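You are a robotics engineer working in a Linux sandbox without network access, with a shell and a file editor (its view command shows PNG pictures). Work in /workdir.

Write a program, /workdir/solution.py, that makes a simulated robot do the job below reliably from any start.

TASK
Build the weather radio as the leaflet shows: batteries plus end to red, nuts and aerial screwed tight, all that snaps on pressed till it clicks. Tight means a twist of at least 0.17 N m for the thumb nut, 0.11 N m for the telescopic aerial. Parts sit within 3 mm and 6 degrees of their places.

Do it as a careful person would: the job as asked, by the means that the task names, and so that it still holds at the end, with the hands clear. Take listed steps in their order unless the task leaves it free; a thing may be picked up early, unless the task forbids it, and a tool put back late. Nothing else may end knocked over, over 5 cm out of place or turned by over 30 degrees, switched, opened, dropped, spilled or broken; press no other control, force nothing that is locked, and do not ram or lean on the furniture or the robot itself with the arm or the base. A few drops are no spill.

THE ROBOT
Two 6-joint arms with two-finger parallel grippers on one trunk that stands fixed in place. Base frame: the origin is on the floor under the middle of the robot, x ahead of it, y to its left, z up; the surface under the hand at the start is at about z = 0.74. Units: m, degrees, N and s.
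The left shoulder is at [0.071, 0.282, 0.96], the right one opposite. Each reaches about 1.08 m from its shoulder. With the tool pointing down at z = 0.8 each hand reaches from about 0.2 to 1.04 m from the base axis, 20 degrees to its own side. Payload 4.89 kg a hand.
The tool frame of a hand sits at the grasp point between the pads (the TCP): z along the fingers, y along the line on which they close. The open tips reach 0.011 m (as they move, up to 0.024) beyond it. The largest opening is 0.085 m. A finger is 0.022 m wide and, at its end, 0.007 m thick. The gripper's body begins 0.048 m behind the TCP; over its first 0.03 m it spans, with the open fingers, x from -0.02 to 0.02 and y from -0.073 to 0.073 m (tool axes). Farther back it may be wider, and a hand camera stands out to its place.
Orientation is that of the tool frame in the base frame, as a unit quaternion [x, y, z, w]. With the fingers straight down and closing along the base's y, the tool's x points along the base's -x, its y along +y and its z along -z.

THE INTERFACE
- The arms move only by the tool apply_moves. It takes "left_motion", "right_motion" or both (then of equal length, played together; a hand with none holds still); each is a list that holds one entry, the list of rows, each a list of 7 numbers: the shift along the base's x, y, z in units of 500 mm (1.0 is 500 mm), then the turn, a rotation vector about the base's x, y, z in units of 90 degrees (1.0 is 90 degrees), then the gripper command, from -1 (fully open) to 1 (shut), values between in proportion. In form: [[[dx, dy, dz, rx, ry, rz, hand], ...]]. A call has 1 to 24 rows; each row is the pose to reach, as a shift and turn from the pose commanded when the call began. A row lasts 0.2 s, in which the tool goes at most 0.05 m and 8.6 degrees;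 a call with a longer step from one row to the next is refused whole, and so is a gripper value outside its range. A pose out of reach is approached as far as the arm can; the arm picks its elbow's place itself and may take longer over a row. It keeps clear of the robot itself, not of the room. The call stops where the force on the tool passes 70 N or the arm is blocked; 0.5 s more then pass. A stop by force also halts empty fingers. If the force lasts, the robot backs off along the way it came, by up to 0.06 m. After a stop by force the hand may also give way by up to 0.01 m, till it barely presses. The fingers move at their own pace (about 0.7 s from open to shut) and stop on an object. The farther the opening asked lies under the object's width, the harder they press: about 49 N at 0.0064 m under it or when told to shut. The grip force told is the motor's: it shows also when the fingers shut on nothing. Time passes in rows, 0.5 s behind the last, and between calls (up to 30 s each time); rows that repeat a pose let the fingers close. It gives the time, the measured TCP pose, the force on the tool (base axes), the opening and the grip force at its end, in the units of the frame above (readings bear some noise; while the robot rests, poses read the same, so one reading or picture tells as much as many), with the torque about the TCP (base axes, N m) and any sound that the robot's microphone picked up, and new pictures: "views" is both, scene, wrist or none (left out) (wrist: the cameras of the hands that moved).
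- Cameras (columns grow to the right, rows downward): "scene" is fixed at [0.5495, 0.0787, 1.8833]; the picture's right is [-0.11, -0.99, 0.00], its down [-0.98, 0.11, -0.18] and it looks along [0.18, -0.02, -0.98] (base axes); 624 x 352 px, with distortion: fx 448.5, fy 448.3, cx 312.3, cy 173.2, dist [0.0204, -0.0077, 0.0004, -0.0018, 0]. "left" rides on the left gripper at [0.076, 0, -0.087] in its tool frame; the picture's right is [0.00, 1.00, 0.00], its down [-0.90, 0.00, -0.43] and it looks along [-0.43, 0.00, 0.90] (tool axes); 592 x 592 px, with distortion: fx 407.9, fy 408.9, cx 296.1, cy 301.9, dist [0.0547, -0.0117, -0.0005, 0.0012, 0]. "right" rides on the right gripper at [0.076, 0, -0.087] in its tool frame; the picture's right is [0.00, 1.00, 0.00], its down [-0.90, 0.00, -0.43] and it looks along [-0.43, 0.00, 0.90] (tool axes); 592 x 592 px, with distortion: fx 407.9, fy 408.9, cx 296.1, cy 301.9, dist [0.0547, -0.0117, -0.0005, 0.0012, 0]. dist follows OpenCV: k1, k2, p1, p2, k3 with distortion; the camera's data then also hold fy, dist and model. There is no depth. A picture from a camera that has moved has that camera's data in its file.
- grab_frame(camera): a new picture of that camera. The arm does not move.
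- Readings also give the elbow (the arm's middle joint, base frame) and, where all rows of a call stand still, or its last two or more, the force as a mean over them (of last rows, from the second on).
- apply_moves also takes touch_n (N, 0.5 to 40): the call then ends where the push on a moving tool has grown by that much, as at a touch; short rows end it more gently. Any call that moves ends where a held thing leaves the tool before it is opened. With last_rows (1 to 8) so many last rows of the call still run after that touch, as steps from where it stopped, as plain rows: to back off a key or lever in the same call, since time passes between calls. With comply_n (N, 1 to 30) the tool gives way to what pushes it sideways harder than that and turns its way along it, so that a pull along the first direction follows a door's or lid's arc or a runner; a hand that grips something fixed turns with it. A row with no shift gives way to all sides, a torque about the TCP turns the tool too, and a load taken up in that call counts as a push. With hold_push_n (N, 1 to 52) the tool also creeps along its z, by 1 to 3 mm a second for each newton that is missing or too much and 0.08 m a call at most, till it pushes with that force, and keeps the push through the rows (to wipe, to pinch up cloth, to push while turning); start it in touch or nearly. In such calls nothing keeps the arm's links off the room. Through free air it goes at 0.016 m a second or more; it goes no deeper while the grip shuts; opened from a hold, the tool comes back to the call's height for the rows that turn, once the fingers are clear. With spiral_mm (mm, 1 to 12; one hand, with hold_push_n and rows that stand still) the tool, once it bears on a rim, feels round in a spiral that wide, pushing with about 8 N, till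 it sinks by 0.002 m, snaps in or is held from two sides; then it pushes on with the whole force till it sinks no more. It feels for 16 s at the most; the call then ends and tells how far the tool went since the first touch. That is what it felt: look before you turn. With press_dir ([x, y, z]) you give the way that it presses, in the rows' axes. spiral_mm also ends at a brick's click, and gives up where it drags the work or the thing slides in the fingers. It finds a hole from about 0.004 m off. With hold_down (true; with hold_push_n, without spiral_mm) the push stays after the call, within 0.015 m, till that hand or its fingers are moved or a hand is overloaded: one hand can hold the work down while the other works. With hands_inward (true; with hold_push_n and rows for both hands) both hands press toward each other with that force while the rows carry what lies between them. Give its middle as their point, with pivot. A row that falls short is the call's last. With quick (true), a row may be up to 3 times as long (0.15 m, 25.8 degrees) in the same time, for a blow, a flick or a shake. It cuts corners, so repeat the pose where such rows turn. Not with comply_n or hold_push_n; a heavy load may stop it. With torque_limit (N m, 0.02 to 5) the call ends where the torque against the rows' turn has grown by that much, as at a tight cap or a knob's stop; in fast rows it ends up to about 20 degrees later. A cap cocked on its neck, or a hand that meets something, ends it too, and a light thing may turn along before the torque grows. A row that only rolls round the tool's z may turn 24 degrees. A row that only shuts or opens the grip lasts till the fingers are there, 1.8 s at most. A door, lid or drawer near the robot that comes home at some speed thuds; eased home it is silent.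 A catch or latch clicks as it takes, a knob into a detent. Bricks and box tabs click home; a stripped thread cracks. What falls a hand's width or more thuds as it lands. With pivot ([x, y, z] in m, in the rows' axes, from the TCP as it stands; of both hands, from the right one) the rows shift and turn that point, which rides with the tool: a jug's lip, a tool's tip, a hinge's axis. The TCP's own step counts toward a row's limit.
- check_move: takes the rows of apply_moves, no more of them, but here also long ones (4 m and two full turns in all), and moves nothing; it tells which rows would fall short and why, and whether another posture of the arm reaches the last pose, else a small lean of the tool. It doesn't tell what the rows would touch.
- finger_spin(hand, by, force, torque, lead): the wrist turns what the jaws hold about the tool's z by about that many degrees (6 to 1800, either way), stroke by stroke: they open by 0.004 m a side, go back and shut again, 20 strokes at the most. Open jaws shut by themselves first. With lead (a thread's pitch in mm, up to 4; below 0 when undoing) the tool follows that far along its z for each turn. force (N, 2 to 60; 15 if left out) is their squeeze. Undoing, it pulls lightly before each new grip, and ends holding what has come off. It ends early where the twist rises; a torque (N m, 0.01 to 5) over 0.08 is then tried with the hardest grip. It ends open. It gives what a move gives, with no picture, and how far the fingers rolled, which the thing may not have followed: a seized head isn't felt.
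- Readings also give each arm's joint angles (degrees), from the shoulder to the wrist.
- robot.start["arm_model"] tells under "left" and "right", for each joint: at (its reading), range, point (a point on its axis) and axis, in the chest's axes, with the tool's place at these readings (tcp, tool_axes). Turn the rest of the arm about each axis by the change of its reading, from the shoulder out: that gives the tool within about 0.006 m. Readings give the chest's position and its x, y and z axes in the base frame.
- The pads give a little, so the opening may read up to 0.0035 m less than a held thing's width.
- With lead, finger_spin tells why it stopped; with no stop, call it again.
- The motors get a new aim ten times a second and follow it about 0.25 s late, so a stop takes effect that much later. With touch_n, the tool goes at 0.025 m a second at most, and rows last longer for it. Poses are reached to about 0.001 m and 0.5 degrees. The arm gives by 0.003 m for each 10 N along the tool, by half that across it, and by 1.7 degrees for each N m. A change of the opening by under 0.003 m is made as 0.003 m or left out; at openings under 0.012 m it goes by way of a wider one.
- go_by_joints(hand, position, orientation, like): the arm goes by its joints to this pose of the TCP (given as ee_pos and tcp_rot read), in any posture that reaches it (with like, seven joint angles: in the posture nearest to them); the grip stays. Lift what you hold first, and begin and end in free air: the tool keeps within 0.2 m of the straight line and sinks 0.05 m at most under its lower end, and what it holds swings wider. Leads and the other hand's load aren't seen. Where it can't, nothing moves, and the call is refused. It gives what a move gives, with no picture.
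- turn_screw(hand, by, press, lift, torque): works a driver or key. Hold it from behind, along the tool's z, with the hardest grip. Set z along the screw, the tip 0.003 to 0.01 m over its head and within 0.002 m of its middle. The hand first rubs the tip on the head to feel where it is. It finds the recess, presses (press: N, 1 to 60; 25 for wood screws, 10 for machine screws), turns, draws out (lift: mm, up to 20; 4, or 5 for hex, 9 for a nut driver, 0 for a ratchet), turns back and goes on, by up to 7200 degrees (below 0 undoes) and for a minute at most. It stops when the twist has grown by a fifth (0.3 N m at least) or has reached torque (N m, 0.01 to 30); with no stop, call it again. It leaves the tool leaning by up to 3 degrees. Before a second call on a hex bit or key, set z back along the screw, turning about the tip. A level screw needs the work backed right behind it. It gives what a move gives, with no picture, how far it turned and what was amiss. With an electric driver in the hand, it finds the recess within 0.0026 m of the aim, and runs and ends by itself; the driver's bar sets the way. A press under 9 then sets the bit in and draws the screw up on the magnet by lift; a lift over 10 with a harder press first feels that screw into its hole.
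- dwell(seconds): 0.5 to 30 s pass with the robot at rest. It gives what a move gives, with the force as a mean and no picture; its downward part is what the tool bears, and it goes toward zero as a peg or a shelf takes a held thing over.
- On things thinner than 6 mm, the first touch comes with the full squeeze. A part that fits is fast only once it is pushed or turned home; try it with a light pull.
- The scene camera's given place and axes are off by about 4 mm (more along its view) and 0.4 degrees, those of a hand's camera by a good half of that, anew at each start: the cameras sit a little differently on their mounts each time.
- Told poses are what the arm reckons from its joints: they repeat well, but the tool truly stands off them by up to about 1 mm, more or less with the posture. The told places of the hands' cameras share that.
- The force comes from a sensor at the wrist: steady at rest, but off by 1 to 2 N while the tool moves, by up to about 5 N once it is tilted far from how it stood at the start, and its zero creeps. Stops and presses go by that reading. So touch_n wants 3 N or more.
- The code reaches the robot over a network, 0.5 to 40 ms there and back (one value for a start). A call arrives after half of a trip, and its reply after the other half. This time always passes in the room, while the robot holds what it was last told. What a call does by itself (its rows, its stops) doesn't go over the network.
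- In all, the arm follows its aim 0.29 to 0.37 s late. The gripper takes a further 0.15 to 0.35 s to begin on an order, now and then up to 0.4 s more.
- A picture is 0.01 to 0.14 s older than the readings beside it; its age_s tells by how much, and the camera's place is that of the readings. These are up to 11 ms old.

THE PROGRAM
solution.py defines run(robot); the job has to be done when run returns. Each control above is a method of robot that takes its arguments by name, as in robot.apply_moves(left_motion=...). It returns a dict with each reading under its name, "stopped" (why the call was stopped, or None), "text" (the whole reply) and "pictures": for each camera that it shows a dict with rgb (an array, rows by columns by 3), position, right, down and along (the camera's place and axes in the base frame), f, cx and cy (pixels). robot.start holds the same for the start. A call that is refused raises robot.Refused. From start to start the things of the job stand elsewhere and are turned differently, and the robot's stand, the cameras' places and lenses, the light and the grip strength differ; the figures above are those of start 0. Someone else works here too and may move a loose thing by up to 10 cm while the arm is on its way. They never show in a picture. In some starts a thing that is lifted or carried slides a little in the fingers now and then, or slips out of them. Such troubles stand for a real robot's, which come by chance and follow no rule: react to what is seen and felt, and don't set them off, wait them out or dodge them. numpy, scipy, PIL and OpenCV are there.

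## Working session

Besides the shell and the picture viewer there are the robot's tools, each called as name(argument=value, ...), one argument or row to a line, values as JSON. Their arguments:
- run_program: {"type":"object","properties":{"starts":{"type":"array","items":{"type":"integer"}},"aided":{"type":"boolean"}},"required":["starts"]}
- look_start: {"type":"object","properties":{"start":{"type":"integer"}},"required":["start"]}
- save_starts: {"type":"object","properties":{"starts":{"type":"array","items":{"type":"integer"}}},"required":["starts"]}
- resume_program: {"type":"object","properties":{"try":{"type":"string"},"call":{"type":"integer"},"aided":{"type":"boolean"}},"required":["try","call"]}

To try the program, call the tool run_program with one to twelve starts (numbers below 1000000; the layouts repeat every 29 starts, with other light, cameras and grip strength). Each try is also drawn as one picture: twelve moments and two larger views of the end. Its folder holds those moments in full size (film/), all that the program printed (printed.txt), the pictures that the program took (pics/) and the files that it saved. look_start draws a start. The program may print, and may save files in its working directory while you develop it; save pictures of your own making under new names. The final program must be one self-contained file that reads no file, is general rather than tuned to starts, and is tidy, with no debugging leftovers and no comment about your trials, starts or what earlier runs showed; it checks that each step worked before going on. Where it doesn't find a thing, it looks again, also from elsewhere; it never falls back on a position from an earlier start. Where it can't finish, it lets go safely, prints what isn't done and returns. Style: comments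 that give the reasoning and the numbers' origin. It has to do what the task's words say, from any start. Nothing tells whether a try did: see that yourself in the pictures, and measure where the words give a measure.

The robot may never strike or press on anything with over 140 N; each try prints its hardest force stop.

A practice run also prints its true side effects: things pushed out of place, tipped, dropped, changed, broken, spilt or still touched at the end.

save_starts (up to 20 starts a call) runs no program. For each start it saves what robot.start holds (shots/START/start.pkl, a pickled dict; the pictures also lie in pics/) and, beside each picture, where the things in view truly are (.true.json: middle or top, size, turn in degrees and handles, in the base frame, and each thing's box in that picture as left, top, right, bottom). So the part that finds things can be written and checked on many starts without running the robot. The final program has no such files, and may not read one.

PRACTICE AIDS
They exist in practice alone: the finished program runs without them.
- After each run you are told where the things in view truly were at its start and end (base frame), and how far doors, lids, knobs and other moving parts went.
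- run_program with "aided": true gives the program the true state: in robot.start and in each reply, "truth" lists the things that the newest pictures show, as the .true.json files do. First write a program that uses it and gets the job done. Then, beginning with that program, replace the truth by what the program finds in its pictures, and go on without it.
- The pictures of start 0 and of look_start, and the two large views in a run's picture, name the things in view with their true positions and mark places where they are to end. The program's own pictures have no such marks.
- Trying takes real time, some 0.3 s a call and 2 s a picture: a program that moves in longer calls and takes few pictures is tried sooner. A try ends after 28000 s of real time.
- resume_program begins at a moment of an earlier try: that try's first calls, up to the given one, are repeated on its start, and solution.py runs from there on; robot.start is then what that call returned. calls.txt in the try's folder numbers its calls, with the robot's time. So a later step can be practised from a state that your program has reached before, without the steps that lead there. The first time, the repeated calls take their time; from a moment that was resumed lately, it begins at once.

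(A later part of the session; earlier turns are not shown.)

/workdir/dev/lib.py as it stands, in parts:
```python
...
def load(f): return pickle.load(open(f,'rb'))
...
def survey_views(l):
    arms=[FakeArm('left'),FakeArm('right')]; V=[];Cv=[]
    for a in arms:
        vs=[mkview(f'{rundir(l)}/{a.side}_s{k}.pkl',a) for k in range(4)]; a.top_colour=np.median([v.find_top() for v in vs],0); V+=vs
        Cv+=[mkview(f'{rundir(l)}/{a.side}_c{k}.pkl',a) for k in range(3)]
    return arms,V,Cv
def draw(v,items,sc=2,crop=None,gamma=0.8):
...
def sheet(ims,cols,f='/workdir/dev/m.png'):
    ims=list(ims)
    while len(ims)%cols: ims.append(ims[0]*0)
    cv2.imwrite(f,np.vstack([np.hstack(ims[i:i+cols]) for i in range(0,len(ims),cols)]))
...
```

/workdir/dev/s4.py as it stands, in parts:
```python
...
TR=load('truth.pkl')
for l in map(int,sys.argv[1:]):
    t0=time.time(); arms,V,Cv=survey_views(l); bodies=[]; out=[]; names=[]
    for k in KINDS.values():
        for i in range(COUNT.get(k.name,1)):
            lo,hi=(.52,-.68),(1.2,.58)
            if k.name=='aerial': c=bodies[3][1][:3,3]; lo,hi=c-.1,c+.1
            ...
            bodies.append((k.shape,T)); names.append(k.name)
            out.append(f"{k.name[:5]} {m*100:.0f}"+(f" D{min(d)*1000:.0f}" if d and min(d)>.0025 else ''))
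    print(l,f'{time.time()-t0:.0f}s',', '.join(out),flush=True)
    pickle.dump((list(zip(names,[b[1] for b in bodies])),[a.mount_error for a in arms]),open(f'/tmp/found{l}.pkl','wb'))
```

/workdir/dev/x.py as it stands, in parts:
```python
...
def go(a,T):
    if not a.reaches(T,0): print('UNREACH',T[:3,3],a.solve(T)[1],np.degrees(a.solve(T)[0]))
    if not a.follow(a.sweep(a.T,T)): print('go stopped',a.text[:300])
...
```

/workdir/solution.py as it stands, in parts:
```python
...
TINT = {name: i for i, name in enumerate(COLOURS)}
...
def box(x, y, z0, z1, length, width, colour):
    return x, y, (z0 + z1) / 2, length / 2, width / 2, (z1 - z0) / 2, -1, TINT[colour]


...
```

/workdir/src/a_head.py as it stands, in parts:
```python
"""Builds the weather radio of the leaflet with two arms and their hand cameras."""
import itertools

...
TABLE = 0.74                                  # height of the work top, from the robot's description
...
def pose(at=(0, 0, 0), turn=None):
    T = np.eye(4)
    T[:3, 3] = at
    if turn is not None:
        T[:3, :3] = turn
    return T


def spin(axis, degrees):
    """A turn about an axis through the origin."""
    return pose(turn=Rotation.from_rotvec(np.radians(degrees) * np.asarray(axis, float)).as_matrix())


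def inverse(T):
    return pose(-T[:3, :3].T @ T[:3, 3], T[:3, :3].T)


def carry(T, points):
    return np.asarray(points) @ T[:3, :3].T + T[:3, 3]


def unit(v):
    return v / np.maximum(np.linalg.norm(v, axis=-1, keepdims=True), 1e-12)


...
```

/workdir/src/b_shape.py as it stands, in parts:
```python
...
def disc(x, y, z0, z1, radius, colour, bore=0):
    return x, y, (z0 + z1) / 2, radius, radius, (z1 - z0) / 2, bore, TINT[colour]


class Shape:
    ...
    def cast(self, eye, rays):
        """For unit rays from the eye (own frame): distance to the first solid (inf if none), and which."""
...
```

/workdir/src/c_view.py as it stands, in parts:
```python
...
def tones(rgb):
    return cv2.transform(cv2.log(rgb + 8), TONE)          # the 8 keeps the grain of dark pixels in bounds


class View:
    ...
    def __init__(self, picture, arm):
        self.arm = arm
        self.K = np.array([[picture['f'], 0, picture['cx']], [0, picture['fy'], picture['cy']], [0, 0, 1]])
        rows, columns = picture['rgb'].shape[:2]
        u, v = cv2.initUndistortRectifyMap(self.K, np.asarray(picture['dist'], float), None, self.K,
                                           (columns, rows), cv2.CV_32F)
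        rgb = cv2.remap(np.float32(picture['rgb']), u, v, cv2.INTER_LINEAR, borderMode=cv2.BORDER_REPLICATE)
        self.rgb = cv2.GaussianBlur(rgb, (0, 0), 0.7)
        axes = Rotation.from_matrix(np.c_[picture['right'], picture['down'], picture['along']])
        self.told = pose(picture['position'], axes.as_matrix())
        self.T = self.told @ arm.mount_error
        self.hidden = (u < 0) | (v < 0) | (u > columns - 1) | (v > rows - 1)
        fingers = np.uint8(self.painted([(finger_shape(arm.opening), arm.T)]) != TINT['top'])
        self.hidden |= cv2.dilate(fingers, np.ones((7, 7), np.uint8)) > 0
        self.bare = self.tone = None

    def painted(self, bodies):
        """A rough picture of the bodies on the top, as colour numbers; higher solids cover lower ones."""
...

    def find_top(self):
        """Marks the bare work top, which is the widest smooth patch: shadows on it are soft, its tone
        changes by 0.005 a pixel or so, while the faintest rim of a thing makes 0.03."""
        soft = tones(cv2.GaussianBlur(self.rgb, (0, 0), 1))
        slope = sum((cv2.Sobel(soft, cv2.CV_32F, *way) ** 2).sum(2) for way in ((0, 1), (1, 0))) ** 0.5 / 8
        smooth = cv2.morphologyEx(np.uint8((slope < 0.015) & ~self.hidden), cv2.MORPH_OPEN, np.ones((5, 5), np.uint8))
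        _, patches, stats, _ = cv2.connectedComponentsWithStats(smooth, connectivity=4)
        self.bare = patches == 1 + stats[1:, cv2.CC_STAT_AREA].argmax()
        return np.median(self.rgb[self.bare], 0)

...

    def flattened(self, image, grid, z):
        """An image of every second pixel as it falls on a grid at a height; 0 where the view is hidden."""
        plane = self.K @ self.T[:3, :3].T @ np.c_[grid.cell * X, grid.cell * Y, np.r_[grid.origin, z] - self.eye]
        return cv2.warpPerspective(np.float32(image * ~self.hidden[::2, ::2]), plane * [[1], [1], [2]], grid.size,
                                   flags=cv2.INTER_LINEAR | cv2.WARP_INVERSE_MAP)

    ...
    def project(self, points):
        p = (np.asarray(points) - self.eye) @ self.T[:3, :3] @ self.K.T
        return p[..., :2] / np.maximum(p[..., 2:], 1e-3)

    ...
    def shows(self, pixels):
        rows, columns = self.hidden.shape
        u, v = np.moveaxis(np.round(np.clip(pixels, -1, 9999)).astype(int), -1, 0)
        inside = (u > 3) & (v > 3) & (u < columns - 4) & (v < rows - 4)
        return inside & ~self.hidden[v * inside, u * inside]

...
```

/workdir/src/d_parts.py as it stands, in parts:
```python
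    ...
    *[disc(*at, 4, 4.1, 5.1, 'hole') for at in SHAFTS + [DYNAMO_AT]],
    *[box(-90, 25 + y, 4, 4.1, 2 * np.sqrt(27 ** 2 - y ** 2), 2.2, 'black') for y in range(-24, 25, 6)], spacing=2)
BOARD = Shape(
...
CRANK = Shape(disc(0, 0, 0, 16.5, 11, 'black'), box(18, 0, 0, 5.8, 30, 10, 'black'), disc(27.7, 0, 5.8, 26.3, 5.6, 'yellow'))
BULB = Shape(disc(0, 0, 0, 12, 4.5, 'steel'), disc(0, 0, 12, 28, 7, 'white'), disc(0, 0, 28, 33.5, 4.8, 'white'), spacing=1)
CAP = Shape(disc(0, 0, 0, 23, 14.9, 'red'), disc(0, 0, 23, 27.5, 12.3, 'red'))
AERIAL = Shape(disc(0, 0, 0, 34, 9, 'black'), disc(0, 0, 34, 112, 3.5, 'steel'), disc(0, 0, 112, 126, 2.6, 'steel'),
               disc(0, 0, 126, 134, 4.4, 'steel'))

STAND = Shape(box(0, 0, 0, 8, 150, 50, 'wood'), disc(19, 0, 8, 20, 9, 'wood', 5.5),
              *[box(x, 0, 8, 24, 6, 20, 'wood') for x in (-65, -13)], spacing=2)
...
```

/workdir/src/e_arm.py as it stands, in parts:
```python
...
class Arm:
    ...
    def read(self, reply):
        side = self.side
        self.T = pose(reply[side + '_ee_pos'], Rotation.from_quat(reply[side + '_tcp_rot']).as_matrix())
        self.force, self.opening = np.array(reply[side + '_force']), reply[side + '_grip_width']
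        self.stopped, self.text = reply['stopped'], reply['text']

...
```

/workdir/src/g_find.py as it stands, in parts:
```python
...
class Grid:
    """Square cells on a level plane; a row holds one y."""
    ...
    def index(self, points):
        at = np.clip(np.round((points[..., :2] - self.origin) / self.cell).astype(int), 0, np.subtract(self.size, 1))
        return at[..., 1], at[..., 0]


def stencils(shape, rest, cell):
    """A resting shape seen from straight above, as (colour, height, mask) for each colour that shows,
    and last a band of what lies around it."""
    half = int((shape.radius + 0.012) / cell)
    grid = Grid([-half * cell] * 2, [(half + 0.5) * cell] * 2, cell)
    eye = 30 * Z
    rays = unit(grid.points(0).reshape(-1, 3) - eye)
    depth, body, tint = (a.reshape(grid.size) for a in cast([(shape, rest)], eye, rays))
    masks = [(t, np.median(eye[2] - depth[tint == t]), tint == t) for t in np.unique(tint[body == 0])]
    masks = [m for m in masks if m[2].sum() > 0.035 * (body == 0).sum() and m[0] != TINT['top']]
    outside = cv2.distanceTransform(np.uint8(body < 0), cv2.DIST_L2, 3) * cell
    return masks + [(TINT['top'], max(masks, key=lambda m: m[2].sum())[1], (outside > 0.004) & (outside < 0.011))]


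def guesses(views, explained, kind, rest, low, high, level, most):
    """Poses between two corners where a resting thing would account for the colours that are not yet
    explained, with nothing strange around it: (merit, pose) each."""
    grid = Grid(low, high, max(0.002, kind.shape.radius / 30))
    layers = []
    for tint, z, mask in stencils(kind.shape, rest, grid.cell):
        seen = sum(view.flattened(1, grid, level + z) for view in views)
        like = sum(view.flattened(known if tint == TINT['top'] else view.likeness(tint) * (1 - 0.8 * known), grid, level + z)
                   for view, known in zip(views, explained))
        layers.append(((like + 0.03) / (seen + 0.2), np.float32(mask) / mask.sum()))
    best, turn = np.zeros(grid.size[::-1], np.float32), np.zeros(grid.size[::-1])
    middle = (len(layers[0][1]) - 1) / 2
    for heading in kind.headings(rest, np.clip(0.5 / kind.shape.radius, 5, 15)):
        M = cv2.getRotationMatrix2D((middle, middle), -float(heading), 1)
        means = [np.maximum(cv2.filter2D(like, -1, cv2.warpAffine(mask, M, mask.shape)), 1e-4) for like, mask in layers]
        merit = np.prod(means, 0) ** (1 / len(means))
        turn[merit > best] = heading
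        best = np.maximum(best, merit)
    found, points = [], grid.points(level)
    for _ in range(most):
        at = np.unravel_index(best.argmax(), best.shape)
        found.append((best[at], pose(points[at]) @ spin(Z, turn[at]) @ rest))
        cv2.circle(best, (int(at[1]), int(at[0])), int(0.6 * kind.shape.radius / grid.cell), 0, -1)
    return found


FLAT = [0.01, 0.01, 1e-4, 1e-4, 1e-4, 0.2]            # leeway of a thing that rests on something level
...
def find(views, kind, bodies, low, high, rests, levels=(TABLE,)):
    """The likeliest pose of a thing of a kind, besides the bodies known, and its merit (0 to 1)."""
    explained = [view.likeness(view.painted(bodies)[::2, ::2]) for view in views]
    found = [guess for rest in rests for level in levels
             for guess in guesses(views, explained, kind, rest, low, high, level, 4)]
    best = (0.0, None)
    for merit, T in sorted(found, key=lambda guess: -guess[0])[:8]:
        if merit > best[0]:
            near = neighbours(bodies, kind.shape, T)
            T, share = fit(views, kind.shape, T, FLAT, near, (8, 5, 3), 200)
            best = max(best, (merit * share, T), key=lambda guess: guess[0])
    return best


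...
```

View /workdir/dev/m.png

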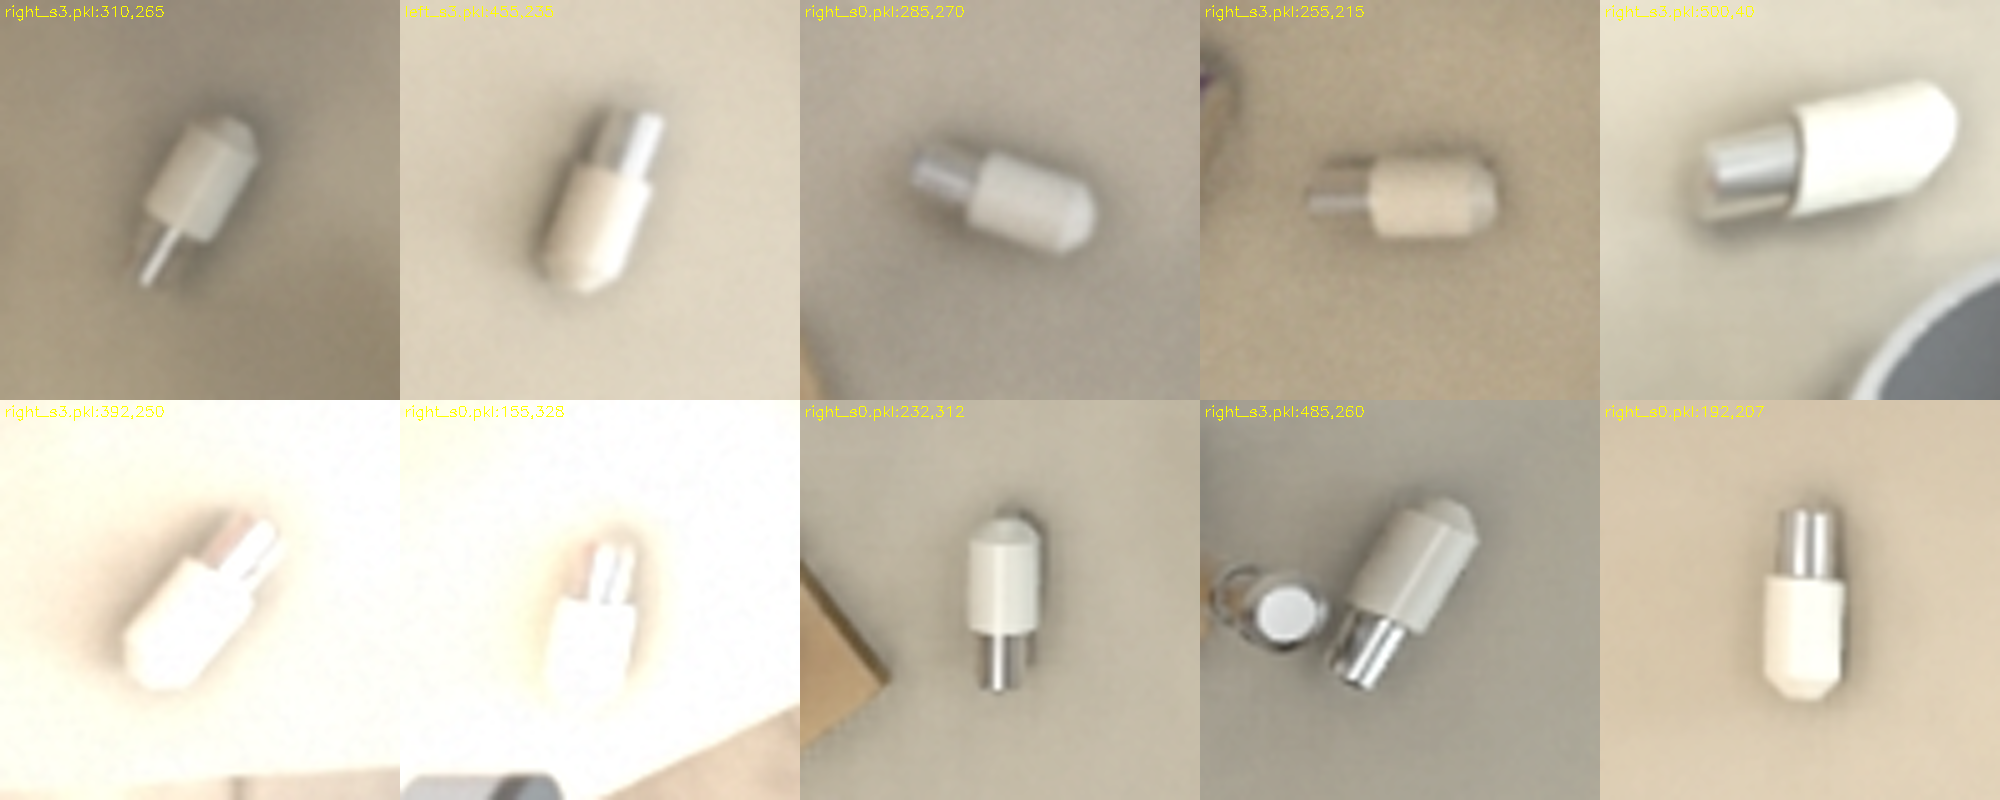

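```bash
cd /workdir && python - <<'E'
s=open('src/c_view.py').read()
a=s.index('    def find_top'); b=s.index('    def flattened')
s=s[:a]+'''    @functools.cached_property
    def patches(self):
        """The smooth patches as (mask of every second pixel, colour), the widest first. Shadows are soft and
        change the tone by some 0.005 a pixel, while the faintest rim of a thing makes 0.03."""
        soft = tones(cv2.GaussianBlur(self.rgb, (0, 0), 1))
        slope = sum((cv2.Sobel(soft, cv2.CV_32F, *way) ** 2).sum(2) for way in ((0, 1), (1, 0))) ** 0.5 / 8
        smooth = cv2.morphologyEx(np.uint8((slope < 0.015) & ~self.hidden), cv2.MORPH_OPEN, np.ones((5, 5), np.uint8))
        _, labels, stats, _ = cv2.connectedComponentsWithStats(smooth, connectivity=4)
        area = stats[1:, cv2.CC_STAT_AREA]
        masks = [labels[::2, ::2] == 1 + i for i in np.argsort(-area)[:max(1, (area > 0.025 * labels.size).sum())]]
        return [(mask, np.median(self.rgb[::2, ::2][mask], 0)) for mask in masks if mask.any()]

    @functools.cached_property
    def bare(self):
        """Every second pixel that shows the bare top: wide smooth patches of its hue, lit or shaded."""
        bare = np.zeros_like(self.hidden[::2, ::2])
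        for rank, (mask, colour) in enumerate(self.patches):
            bright, red, yellow = TONE @ np.log((colour + 8) / (self.arm.top_colour + 8))
            bare |= mask & (-0.6 < bright < (0.08 if rank else 0.25) and abs(red) < 0.08 and abs(yellow) < 0.14)
        return bare

    @functools.cached_property
    def tone(self):
        """The tone of every second pixel; the bare top close by tells the light best."""
        tone = tones(self.rgb)[::2, ::2] - tones(self.arm.top_colour[None, None])
        bare = np.float32(self.bare[..., None])
        light = cv2.blur(cv2.blur(np.dstack([tone * bare, bare]), (35, 35)), (35, 35))
        return tone - light[..., :3] / (light[..., 3:] + 0.01)

    def likeness(self, tint):
        """How well every second pixel goes with a colour (or a picture of them), from 0 to 1."""
        off = (self.tone - TONES[tint]) / SPREADS[tint]
        return 1 / (1 + (np.einsum('ijk,ijk->ij', off, off) / 4) ** 2)

    def explained(self, bodies):
        """How far the bodies and the bare top account for every second pixel, from 0 to 1."""
        tint = self.painted(bodies)[::2, ::2]
        bare = cv2.dilate(np.uint8(self.bare), np.ones((5, 5), np.uint8)) > 0
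        return self.likeness(tint) * np.where(bare | (tint != TINT['top']), 1, np.float32(0.15))

'''+s[b:]
s=s.replace("        self.bare = self.tone = None\n","")
open('src/c_view.py','w').write(s)
s=open('src/a_head.py').read().replace('import itertools','import functools\nimport itertools'); open('src/a_head.py','w').write(s)
s=open('src/g_find.py').read()
s=s.replace("view.likeness(view.painted(bodies)[::2, ::2]) for view","view.explained(bodies) for view")
s=s.replace("and m[0] != TINT['top']]","and m[0] != TINT['top'] and m[1] < 0.06]")
s+='''

def top_bounds(views):
    """The corners of the part of the work top that holds the kit: its front and left edge as seen,
    and behind and to the right as far as the views go."""
    grid = Grid((0.4, -0.7), (1.2, 0.75), 0.005)
    bare = sum(view.flattened(view.bare, grid, TABLE) for view in views) > 0.5
    front = np.median(bare.argmax(1)[bare.sum(1) > 20])
    left = len(bare) - 1 - np.median(bare[::-1].argmax(0)[bare.sum(0) > 20])
    return grid.origin + (front * grid.cell, 0), np.array([1.2, grid.origin[1] + left * grid.cell])
'''
open('src/g_find.py','w').write(s)
s=open('src/d_parts.py').read()
s=s.replace("""    *[box(-90, 25 + y, 4, 4.1, 2 * np.sqrt(27 ** 2 - y ** 2), 2.2, 'black') for y in range(-24, 25, 6)], spacing=2)""","""    disc(-90, 25, 4, 4.1, 26, 'hole'), spacing=2)""")
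s=s.replace("disc(0, 0, 12, 28, 7, 'white'), disc(0, 0, 28, 33.5, 4.8, 'white')","disc(0, 0, 12, 29, 7, 'cream'), disc(0, 0, 29, 33.5, 4.8, 'cream')")
s=s.replace("disc(0, 0, 34, 112, 3.5, 'steel'), disc(0, 0, 112, 126, 2.6, 'steel')","disc(0, 0, 34, 112, 3.5, 'top'), disc(0, 0, 112, 126, 2.6, 'top')")
s=s.replace("disc(19, 0, 8, 20, 9, 'wood', 5.5),","disc(19, 0, 8, 20, 9, 'wood', 5.5), disc(19, 0, 8, 8.1, 5.5, 'hole'),")
open('src/d_parts.py','w').write(s)
s=open('dev/lib.py').read().replace("np.median([v.find_top() for v in vs],0)","np.median([v.patches[0][1] for v in vs],0)"); open('dev/lib.py','w').write(s)
s=open('dev/s4.py').read().replace("lo,hi=(.52,-.68),(1.2,.58)","lo,hi=B[0]-.01,B[1]+.01").replace("bodies=[];","bodies=[]; B=top_bounds(V);")
s=s.replace("""            out.append(""","""            if k.name=='battery':
                t=[t for t in TR[l] if t['name']=='radio battery'][np.argmin(d)]; e=(np.degrees(np.arctan2(T[1,2],T[0,2]))-t['yaw']+180)%360-180
                if abs(e)>4: out.append(f'YAW{e:.0f}')
            out.append(""").replace("print(l,f'{time.time()-t0:.0f}s',","print(l,f'{time.time()-t0:.0f}s {B[0][0]:.3f} {B[1][1]:.3f}',")
open('dev/s4.py','w').write(s)
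E
cd dev && export OPENBLAS_NUM_THREADS=1 && (python s4.py $(seq 0 14) > /tmp/a.txt 2>&1 & python s4.py $(seq 15 28) > /tmp/b.txt 2>&1; wait; cat /tmp/a.txt /tmp/b.txt)
cat > s7.py <<'E'
from lib import *
ims=[]
for l in range(29):
    arms,V,Cv=survey_views(l); F,M=load(f'/tmp/found{l}.pkl')
    for a,m in zip(arms,M): a.mount_error=m
    for n,T in F:
        if n not in sys.argv[1:]: continue
        sh=KINDS[n].shape; c=carry(T,sh.middle)
        v=min(V,key=lambda v:np.linalg.norm(v.project(c)-(296,260))+1000*(not v.shows(v.project(c)))); v.T=v.told@v.arm.mount_error
        im=draw(v,[(sh,T)],3,90); cv2.putText(im,f'{l}',(4,16),0,.6,(0,255,255)); ims.append(im)
sheet(ims,10)
E
python s7.py bulb aerial crank
```

```text
0 14s 0.585 0.505 chass 6 D42, panel 57, lid 63, stand 54, tray 71, tuner 64, louds 36, dynam 57, ferri 63, batte 43, batte 33, batte 30, tunin 43, cap 51, crank 42, thumb 73, thumb 48, small 58, small 56 D3, aeria 36, bulb 48
1 15s 0.585 0.570 chass 24, panel 57, lid 66, stand 51, tray 66, tuner 50, louds 48, dynam 57, ferri 43, batte 43, batte 38, batte 35, tunin 64, cap 53, crank 47, thumb 60, thumb 54, small 68, small 60, aeria 37, bulb 40
2 14s 0.545 0.535 chass 18, panel 53, lid 58, stand 52, tray 64, tuner 50, louds 40, dynam 46, ferri 51, batte 46, batte 40, batte 32, tunin 53, cap 40, crank 54, thumb 58, thumb 51, small 68, small 52, aeria 41, bulb 27
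3 13s 0.585 0.500 chass 4 D38, panel 51 D4, lid 57 D4, stand 41, tray 69, tuner 43 D4, louds 49 D4, dynam 48 D3, ferri 34 D3, batte 45 D4, batte 45 D3, batte 29, tunin 38, cap 42, crank 47, thumb 44 D3, thumb 41 D3, small 71 D4, small 66 D3, aeria 40 D4, bulb 30
4 13s 0.555 0.575 chass 7, panel 51, lid 37 D12, stand 35, tray 30, tuner 45, louds 50, dynam 41, ferri 55, batte 47, batte 40, YAW55, batte 8 D163, tunin 45, cap 43, crank 35, thumb 66, thumb 50, small 69, small 64, aeria 42, bulb 27
5 11s 0.585 0.570 chass 22, panel 59, lid 67, stand 58, tray 60, tuner 55, louds 48, dynam 44, ferri 46, batte 46, batte 45, batte 36, tunin 52, cap 55, crank 64, thumb 70, thumb 47, small 68, small 60, aeria 43, bulb 30
6 13s 0.545 0.555 chass 18, panel 44, lid 62, stand 53, tray 53, tuner 54, louds 42, dynam 49, ferri 44, batte 56, batte 40, batte 30, tunin 49, cap 54, crank 45, thumb 51, thumb 49, small 69, small 55, aeria 38, bulb 40
7 13s 0.585 0.575 chass 16, panel 50, lid 53, stand 52, tray 58, tuner 53, louds 42, dynam 52, ferri 30, batte 43, batte 38, batte 30, tunin 56, cap 48, crank 38, thumb 59, thumb 48, small 72, small 45, aeria 49, bulb 25
8 12s 0.585 0.575 chass 15, panel 56, lid 30 D31, stand 57, tray 56, tuner 46, louds 45, dynam 44, ferri 62, batte 62, batte 32, batte 29, tunin 59, cap 46, crank 44, thumb 60, thumb 57, small 64, small 60, aeria 39, bulb 27
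9 12s 0.540 0.555 chass 5 D13, panel 53 D3, lid 52, stand 40, tray 42, tuner 52 D3, louds 25, dynam 39, ferri 46, batte 39, batte 28, batte 25, tunin 39, cap 54, crank 51, thumb 55 D4, thumb 16 D323, small 68 D4, small 60 D4, aeria 6 D19, bulb 28
10 13s 0.585 0.555 chass 18, panel 59, lid 55, stand 52, tray 66, tuner 50, louds 43, dynam 50, ferri 55, batte 44, batte 38, batte 38, tunin 45, cap 72, crank 52, thumb 64, thumb 49, small 68, small 56, aeria 33, bulb 27
11 11s 0.580 0.560 chass 6 D8, panel 54, lid 63 D3, stand 47, tray 47, tuner 59, louds 38, dynam 36, ferri 59 D3, batte 42 D3, batte 41 D3, batte 41, tunin 59, cap 44, crank 36, thumb 45, thumb 35, small 69, small 67, aeria 39, bulb 38
12 11s 0.585 0.535 chass 17, panel 45, lid 61, stand 52, tray 71, tuner 52, louds 39, dynam 49, ferri 53, batte 53, batte 49, batte 36, tunin 55, cap 53, crank 40, thumb 72, thumb 62, small 63, small 62, aeria 38, bulb 28
13 13s 0.545 0.560 chass 4 D24, panel 57 D3, lid 56 D5, stand 31, tray 38, tuner 51 D3, louds 38, dynam 32 D3, ferri 30 D3, batte 59 D3, batte 26 D4, YAW6, batte 20 D4, tunin 32 D4, cap 45, crank 34, thumb 43 D4, thumb 39 D4, small 65 D3, small 42 D233, aeria 28 D5, bulb 39
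14 14s 0.630 0.570 chass 8 D7, panel 45 D3, lid 69 D3, stand 53, tray 34, tuner 33 D3, louds 37 D3, dynam 52, ferri 61 D3, batte 47 D3, batte 35 D3, batte 29, tunin 24 D3, cap 35, crank 32, thumb 44 D3, thumb 42, small 43 D3, small 41 D3, aeria 47 D3, bulb 35
15 14s 0.590 0.485 chass 8 D46, panel 57, lid 66, stand 51, tray 60, tuner 49, louds 43, dynam 50, ferri 64, batte 44, batte 39, batte 33, tunin 63, cap 39, crank 25, thumb 69, thumb 59, small 66, small 57, aeria 40, bulb 37
16 14s 0.585 0.548 chass 30, panel 55, lid 66, stand 59, tray 62, tuner 50, louds 46, dynam 45, ferri 40, batte 47, batte 44, batte 40, tunin 45, cap 55, crank 32, thumb 66, thumb 57, small 66, small 53, aeria 47 D3, bulb 27
17 15s 0.550 0.575 chass 23, panel 44, lid 60, stand 50, tray 67, tuner 47, louds 44, dynam 52, ferri 37, batte 53, batte 48, batte 38, tunin 46, cap 41, crank 33, thumb 51, thumb 50, small 55, small 54, aeria 38, bulb 23
18 14s 0.585 0.570 chass 9 D43, panel 58, lid 62, stand 52, tray 66, tuner 51, louds 47, dynam 52, ferri 59, batte 49, batte 47, batte 45, tunin 55, cap 36, crank 40, thumb 52, thumb 51, small 60, small 54, aeria 43, bulb 32
19 13s 0.585 0.552 chass 5 D40, panel 52, lid 56, stand 53, tray 60, tuner 56, louds 38, dynam 45, ferri 33, batte 45, batte 43 D3, batte 33, tunin 41, cap 51, crank 28, thumb 63, thumb 48, small 60, small 48, aeria 34, bulb 38
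20 10s 0.585 0.550 chass 29, panel 60, lid 66, stand 47, tray 67, tuner 56, louds 42, dynam 53, ferri 48, batte 47, batte 46, batte 46, tunin 59, cap 69, crank 48, thumb 69, thumb 54, small 74, small 67, aeria 10 D24, bulb 31
21 12s 0.585 0.500 chass 25, panel 57, lid 60, stand 51, tray 69, tuner 66, louds 47, dynam 44, ferri 64, batte 47, batte 43, batte 39 D3, tunin 64, cap 55, crank 30, thumb 73, thumb 64, small 69, small 61, aeria 43, bulb 34
22 13s 0.530 0.555 chass 6 D202, panel 56, lid 54, stand 46, tray 5, tuner 46, louds 36, dynam 46, ferri 45, batte 45, batte 23, batte 32, tunin 53, cap 46, crank 62, thumb 62, thumb 51, small 69, small 59, aeria 35, bulb 27
23 12s 0.585 0.575 chass 4 D57, panel 53, lid 56, stand 44, tray 54, tuner 40, louds 35, dynam 57, ferri 49, batte 40, batte 38 D3, batte 26, tunin 29 D4, cap 39, crank 53 D3, thumb 52, thumb 25 D3, small 50, small 48, aeria 30, bulb 38
24 13s 0.585 0.565 chass 7 D42, panel 53, lid 65, stand 54, tray 58, tuner 48, louds 44, dynam 46, ferri 32, batte 40, batte 29, batte 21, tunin 43, cap 31, crank 45, thumb 59, thumb 38, small 54, small 49, aeria 43, bulb 40
25 13s 0.585 0.555 chass 10, panel 57, lid 63, stand 53, tray 66, tuner 52, louds 40, dynam 38, ferri 49, batte 47, batte 38, batte 35, tunin 53, cap 65, crank 48, thumb 62, thumb 60, small 74, small 70, aeria 17 D14, bulb 35
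26 12s 0.580 0.565 chass 22, panel 60, lid 65, stand 51, tray 59, tuner 54, louds 45, dynam 49, ferri 48, batte 33, batte 33, batte 32, tunin 56, cap 56, crank 34, thumb 62, thumb 58, small 61, small 53, aeria 21 D9, bulb 41
27 13s 0.585 0.560 chass 6 D9, panel 47, lid 44 D3, stand 33, tray 36, tuner 46, louds 38, dynam 41, ferri 46 D3, batte 34 D3, batte 32, batte 24 D3, tunin 46, cap 43, crank 38, thumb 45 D4, thumb 39 D3, small 64, small 45, aeria 21 D4, bulb 31
28 14s 0.545 0.535 chass 6 D39, panel 47, lid 71, stand 47, tray 70, tuner 55, louds 49, dynam 39, ferri 44, batte 48, batte 43, batte 35, tunin 36, cap 44, crank 49, thumb 54, thumb 42, small 53, small 48, aeria 38, bulb 40
```

View /workdir/dev/m.png

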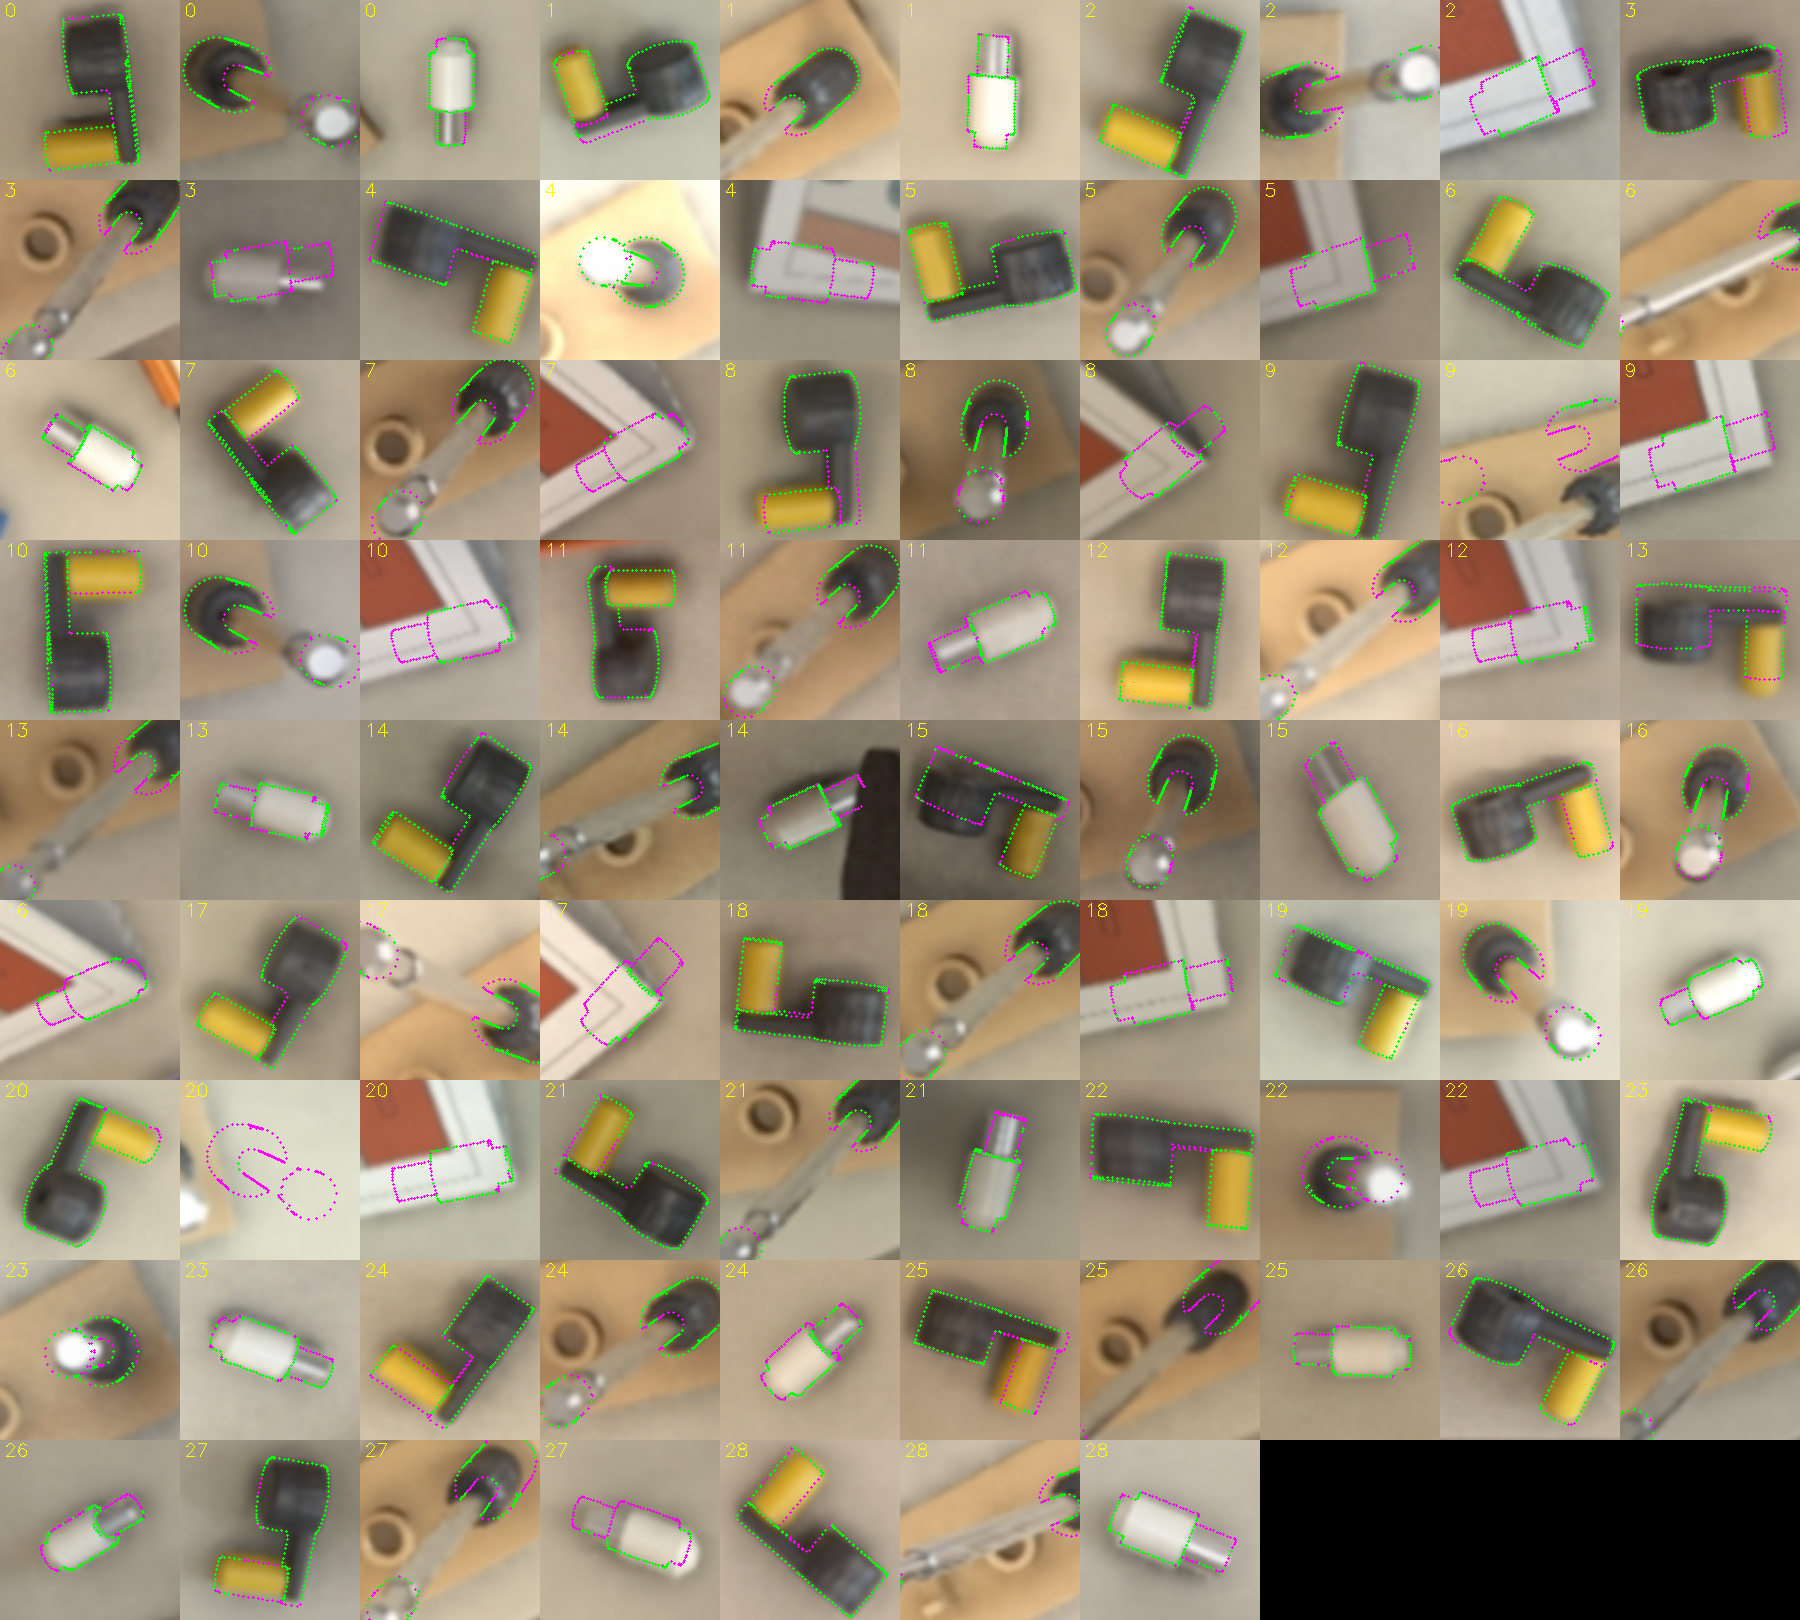

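```bash
cd /workdir && python - <<'E'
s=open('src/g_find.py').read()
a=s.index('def stencils'); b=s.index('FLAT = ')
s=s[:a]+'''def stencils(shape, rest, cell):
    """A resting shape seen from straight above: (colour, height, mask) for each colour that shows low down,
    and the mask of a band around it."""
    half = int((shape.radius + 0.012) / cell)
    grid = Grid([-half * cell] * 2, [(half + 0.5) * cell] * 2, cell)
    eye = 30 * Z
    depth, solid = shape.cast(carry(inverse(rest), eye), unit(grid.points(0).reshape(-1, 3) - eye) @ rest[:3, :3])
    tint = np.where(depth < np.inf, shape.tint[solid], -1).reshape(grid.size)
    height = carry(rest, shape.centre)[solid, 2].reshape(grid.size)
    masks = [(t, np.median(height[tint == t]), tint == t) for t in np.unique(tint) if t > TINT['top']]
    outside = cv2.distanceTransform(np.uint8(tint < 0), cv2.DIST_L2, 3) * cell
    return ([m for m in masks if m[2].sum() > 0.035 * (tint >= 0).sum() and m[1] < 0.06],
            (outside > 0.004) & (outside < 0.011))


def guesses(views, explained, kind, rest, low, high, level):
    """Poses between two corners where a resting thing would account for the colours that are not yet
    explained, with nothing strange around it: (merit, pose) each."""
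    grid = Grid(low, high, max(0.002, kind.shape.radius / 30))
    masks, band = stencils(kind.shape, rest, grid.cell)
    layers = []
    for tint, z, mask in masks:
        seen = sum(view.flattened(1, grid, level + z) for view in views)
        like = sum(view.flattened(view.likeness(tint) * (1 - 0.8 * known), grid, level + z)
                   for view, known in zip(views, explained))
        layers.append(((like + 0.03) / (seen + 0.2), np.float32(mask) / mask.sum(), 1 / len(masks)))
    # The thing's own flanks hide part of the band, so each cell of it counts as the best view shows it.
    z = level + min(0.02, carry(rest, kind.shape.middle)[2])
    clear = np.max([view.flattened(known, grid, z) for view, known in zip(views, explained)], 0)
    clear[sum(view.flattened(1, grid, z) for view in views) < 0.5] = 0.6
    layers.append((clear, np.float32(band) / band.sum(), 1))
    found, points, middle = [], grid.points(level), (len(band) - 1) / 2
    headings = kind.headings(rest, np.clip(0.5 / kind.shape.radius, 5, 15))
    for half in np.array_split(headings, 1 + (headings[-1] > 180)):         # ends can look much alike
        merits = np.ones((len(half), *clear.shape), np.float32)
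        for merit, heading in zip(merits, half):
            M = cv2.getRotationMatrix2D((middle, middle), -float(heading), 1)
            for like, mask, power in layers:
                merit *= np.maximum(cv2.filter2D(like, -1, cv2.warpAffine(mask, M, mask.shape)), 1e-4) ** power
        best = merits.max(0)
        for _ in range(3):
            row, column = map(int, np.unravel_index(best.argmax(), best.shape))
            heading = half[merits[:, row, column].argmax()]
            found.append((best[row, column] ** 0.5, pose(points[row, column]) @ spin(Z, heading) @ rest))
            cv2.circle(best, (column, row), int(max(0.015, 0.4 * kind.shape.radius) / grid.cell), 0, -1)
    return found


'''+s[b:]
s=s.replace("low, high, level, 4)]","low, high, level)]").replace("FLAT, near, (8, 5, 3), 200)","FLAT, near, (int(7 + 90 * kind.shape.radius), 8, 5, 3), 200)")
open('src/g_find.py','w').write(s)
E
cd dev && export OPENBLAS_NUM_THREADS=1 && (python s4.py $(seq 0 14) > /tmp/a.txt 2>&1 & python s4.py $(seq 15 28) > /tmp/b.txt 2>&1; wait; cat /tmp/a.txt /tmp/b.txt | cut -d' ' -f1,2,5-); python s7.py bulb aerial
```

```text
0 15s chass 23, panel 68, lid 82, stand 67, tray 80, tuner 72, louds 51, dynam 70, ferri 77, batte 53, batte 52, batte 46, tunin 52, cap 68, crank 57, thumb 83, thumb 74, small 80, small 80, aeria 46, bulb 54
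1 16s chass 26, panel 66, lid 76, stand 59, tray 76, tuner 56, louds 56, dynam 66, ferri 59, batte 54, batte 43, batte 42, tunin 79, cap 56, crank 55, thumb 71, thumb 70, small 82, small 72, aeria 54, bulb 47
2 15s chass 23, panel 64, lid 70, stand 62, tray 76, tuner 58, louds 51, dynam 61, ferri 63, batte 56, batte 48, batte 35, tunin 71, cap 54, crank 60, thumb 69, thumb 67, small 81, small 71, aeria 60, bulb 39
3 15s chass 14, panel 67, lid 68, stand 50, tray 73, tuner 57, louds 46, dynam 66, ferri 37, batte 58, batte 56, batte 54, tunin 64, cap 59, crank 58, thumb 73, thumb 66, small 85, small 79, aeria 59, bulb 38
4 13s chass 33, panel 62, lid 65, stand 40, tray 10, tuner 56, louds 60, dynam 47, ferri 61, batte 57, batte 46, YAW-6, batte 7 D98, tunin 64, cap 54, crank 49, thumb 73, thumb 68, small 85, small 82, aeria 50, bulb 10
5 14s chass 26, panel 69, lid 79, stand 65, tray 68, tuner 63, louds 55, dynam 56, ferri 54, batte 59, batte 52, batte 41, tunin 67, cap 65, crank 69, thumb 80, thumb 66, small 84, small 74, aeria 50, bulb 39
6 14s chass 23, panel 56, lid 75, stand 64, tray 60, tuner 59, louds 49, dynam 62, ferri 58, batte 69, batte 48, batte 38, tunin 66, cap 66, crank 58, thumb 68, thumb 67, small 81, small 76, aeria 61, bulb 51
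7 15s chass 18, panel 60, lid 64, stand 60, tray 68, tuner 64, louds 53, dynam 66, ferri 41, batte 52, batte 50, batte 37, tunin 69, cap 60, crank 50, thumb 75, thumb 53, small 79, small 68, aeria 57, bulb 35
8 15s chass 17, panel 66, lid 53, stand 65, tray 61, tuner 56, louds 47, dynam 51, ferri 73, batte 69, batte 35, batte 36, tunin 68, cap 62, crank 56, thumb 74, thumb 73, small 80, small 76, aeria 41, bulb 36
9 15s chass 7 D5, panel 43, lid 79, stand 59, tray 54, tuner 35 D4, louds 55, dynam 63, ferri 68, batte 48 D3, batte 44, batte 37, tunin 59, cap 48, crank 46, thumb 53, thumb 29, small 55 D4, small 49 D5, aeria 62, bulb 34
10 15s chass 24, panel 68, lid 73, stand 61, tray 74, tuner 56, louds 52, dynam 62, ferri 70, batte 52, batte 51, batte 48, tunin 60, cap 77, crank 60, thumb 76, thumb 70, small 81, small 74, aeria 47, bulb 51
11 15s chass 22, panel 66, lid 77, stand 61, tray 64, tuner 68, louds 54, dynam 50, ferri 62, batte 56, batte 54, batte 52, tunin 71, cap 63, crank 50, thumb 67, thumb 38, small 84, small 78, aeria 53, bulb 49
12 14s chass 20, panel 56, lid 75, stand 63, tray 79, tuner 60, louds 47, dynam 62, ferri 63, batte 63, batte 55, batte 49, tunin 66, cap 64, crank 52, thumb 84, thumb 76, small 78, small 76, aeria 56, bulb 32
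13 15s chass 25, panel 68, lid 72, stand 60, tray 66, tuner 60, louds 51, dynam 59, ferri 46, batte 63, batte 52, batte 38, tunin 58, cap 53, crank 46, thumb 71, thumb 70, small 81, small 68, aeria 53, bulb 49
14 15s chass 20, panel 64, lid 74, stand 62, tray 58, tuner 56, louds 58, dynam 63, ferri 64, batte 49, batte 46, batte 40, tunin 51, cap 61, crank 54, thumb 81, thumb 80, small 78, small 75, aeria 61, bulb 37
15 15s chass 27, panel 64, lid 81, stand 65, tray 72, tuner 57, louds 53, dynam 64, ferri 66, batte 58, batte 47, batte 42, tunin 73, cap 49, crank 45, thumb 80, thumb 72, small 77, small 74, aeria 47, bulb 44
16 15s chass 35, panel 63, lid 76, stand 69, tray 69, tuner 59, louds 52, dynam 59, ferri 48, batte 63, batte 51, batte 50, tunin 52, cap 66, crank 44, thumb 76, thumb 67, small 83, small 72, aeria 52, bulb 19
17 17s chass 26, panel 52, lid 69, stand 61, tray 76, tuner 55, louds 56, dynam 55, ferri 52, batte 61, batte 53, batte 47, tunin 62, cap 57, crank 42, thumb 67, thumb 54, small 65, small 65, aeria 54, bulb 42
18 15s chass 32, panel 67, lid 72, stand 66, tray 72, tuner 61, louds 55, dynam 63, ferri 62, batte 61, batte 61, batte 50, tunin 75, cap 42, crank 55, thumb 72, thumb 72, small 79, small 75, aeria 60, bulb 40
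19 12s chass 34, panel 68, lid 72, stand 66, tray 65, tuner 69, louds 48, dynam 58, ferri 49, batte 59, batte 56, batte 36, tunin 63, cap 67, crank 38, thumb 79, thumb 70, small 78, small 69, aeria 43, bulb 51
20 13s chass 34, panel 70, lid 79, stand 57, tray 76, tuner 63, louds 51, dynam 65, ferri 63, batte 58, batte 58, batte 56, tunin 72, cap 74, crank 60, thumb 81, thumb 70, small 87, small 82, aeria 59, bulb 33
21 14s chass 28, panel 67, lid 74, stand 60, tray 76, tuner 74, louds 54, dynam 61, ferri 74, batte 60, batte 51 D3, batte 50, tunin 80, cap 66, crank 42, thumb 85, thumb 78, small 86, small 75, aeria 57, bulb 39
22 15s chass 10 D45, panel 68, lid 67, stand 62, tray 74, tuner 57, louds 51, dynam 67, ferri 58, batte 57, batte 56, batte 47, tunin 73, cap 62, crank 66, thumb 77, thumb 67, small 84, small 29 D413, aeria 41, bulb 34
23 15s chass 28, panel 62, lid 69, stand 61, tray 76, tuner 57, louds 42, dynam 63, ferri 74, batte 50, batte 49, batte 46, tunin 65, cap 54, crank 58, thumb 74, thumb 71, small 76, small 68, aeria 35, bulb 46
24 15s chass 25, panel 64, lid 74, stand 61, tray 68, tuner 61, louds 48, dynam 55, ferri 59, batte 51, batte 37, batte 36, tunin 66, cap 49, crank 56, thumb 74, thumb 40, small 76, small 73, aeria 59, bulb 48
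25 14s chass 26, panel 67, lid 81, stand 63, tray 77, tuner 55, louds 50, dynam 50, ferri 64, batte 57, batte 49, batte 42, tunin 66, cap 75, crank 57, thumb 75, thumb 73, small 88, small 86, aeria 47, bulb 42
26 15s chass 24, panel 68, lid 78, stand 61, tray 66, tuner 66, louds 55, dynam 58, ferri 62, batte 47, batte 41, batte 36, tunin 67, cap 68, crank 41, thumb 81, thumb 74, small 74, small 73, aeria 54, bulb 49
27 15s chass 21, panel 63, lid 69, stand 54, tray 68, tuner 62, louds 38, dynam 60, ferri 61, batte 58, batte 44, batte 39, tunin 66, cap 64, crank 38, thumb 75, thumb 61, small 76, small 69, aeria 56, bulb 44
28 15s chass 25, panel 63, lid 81, stand 62, tray 81, tuner 59, louds 54, dynam 59, ferri 58, batte 61, batte 56, batte 46, tunin 55, cap 65, crank 59, thumb 68, thumb 67, small 85, small 83, aeria 61, bulb 50
```

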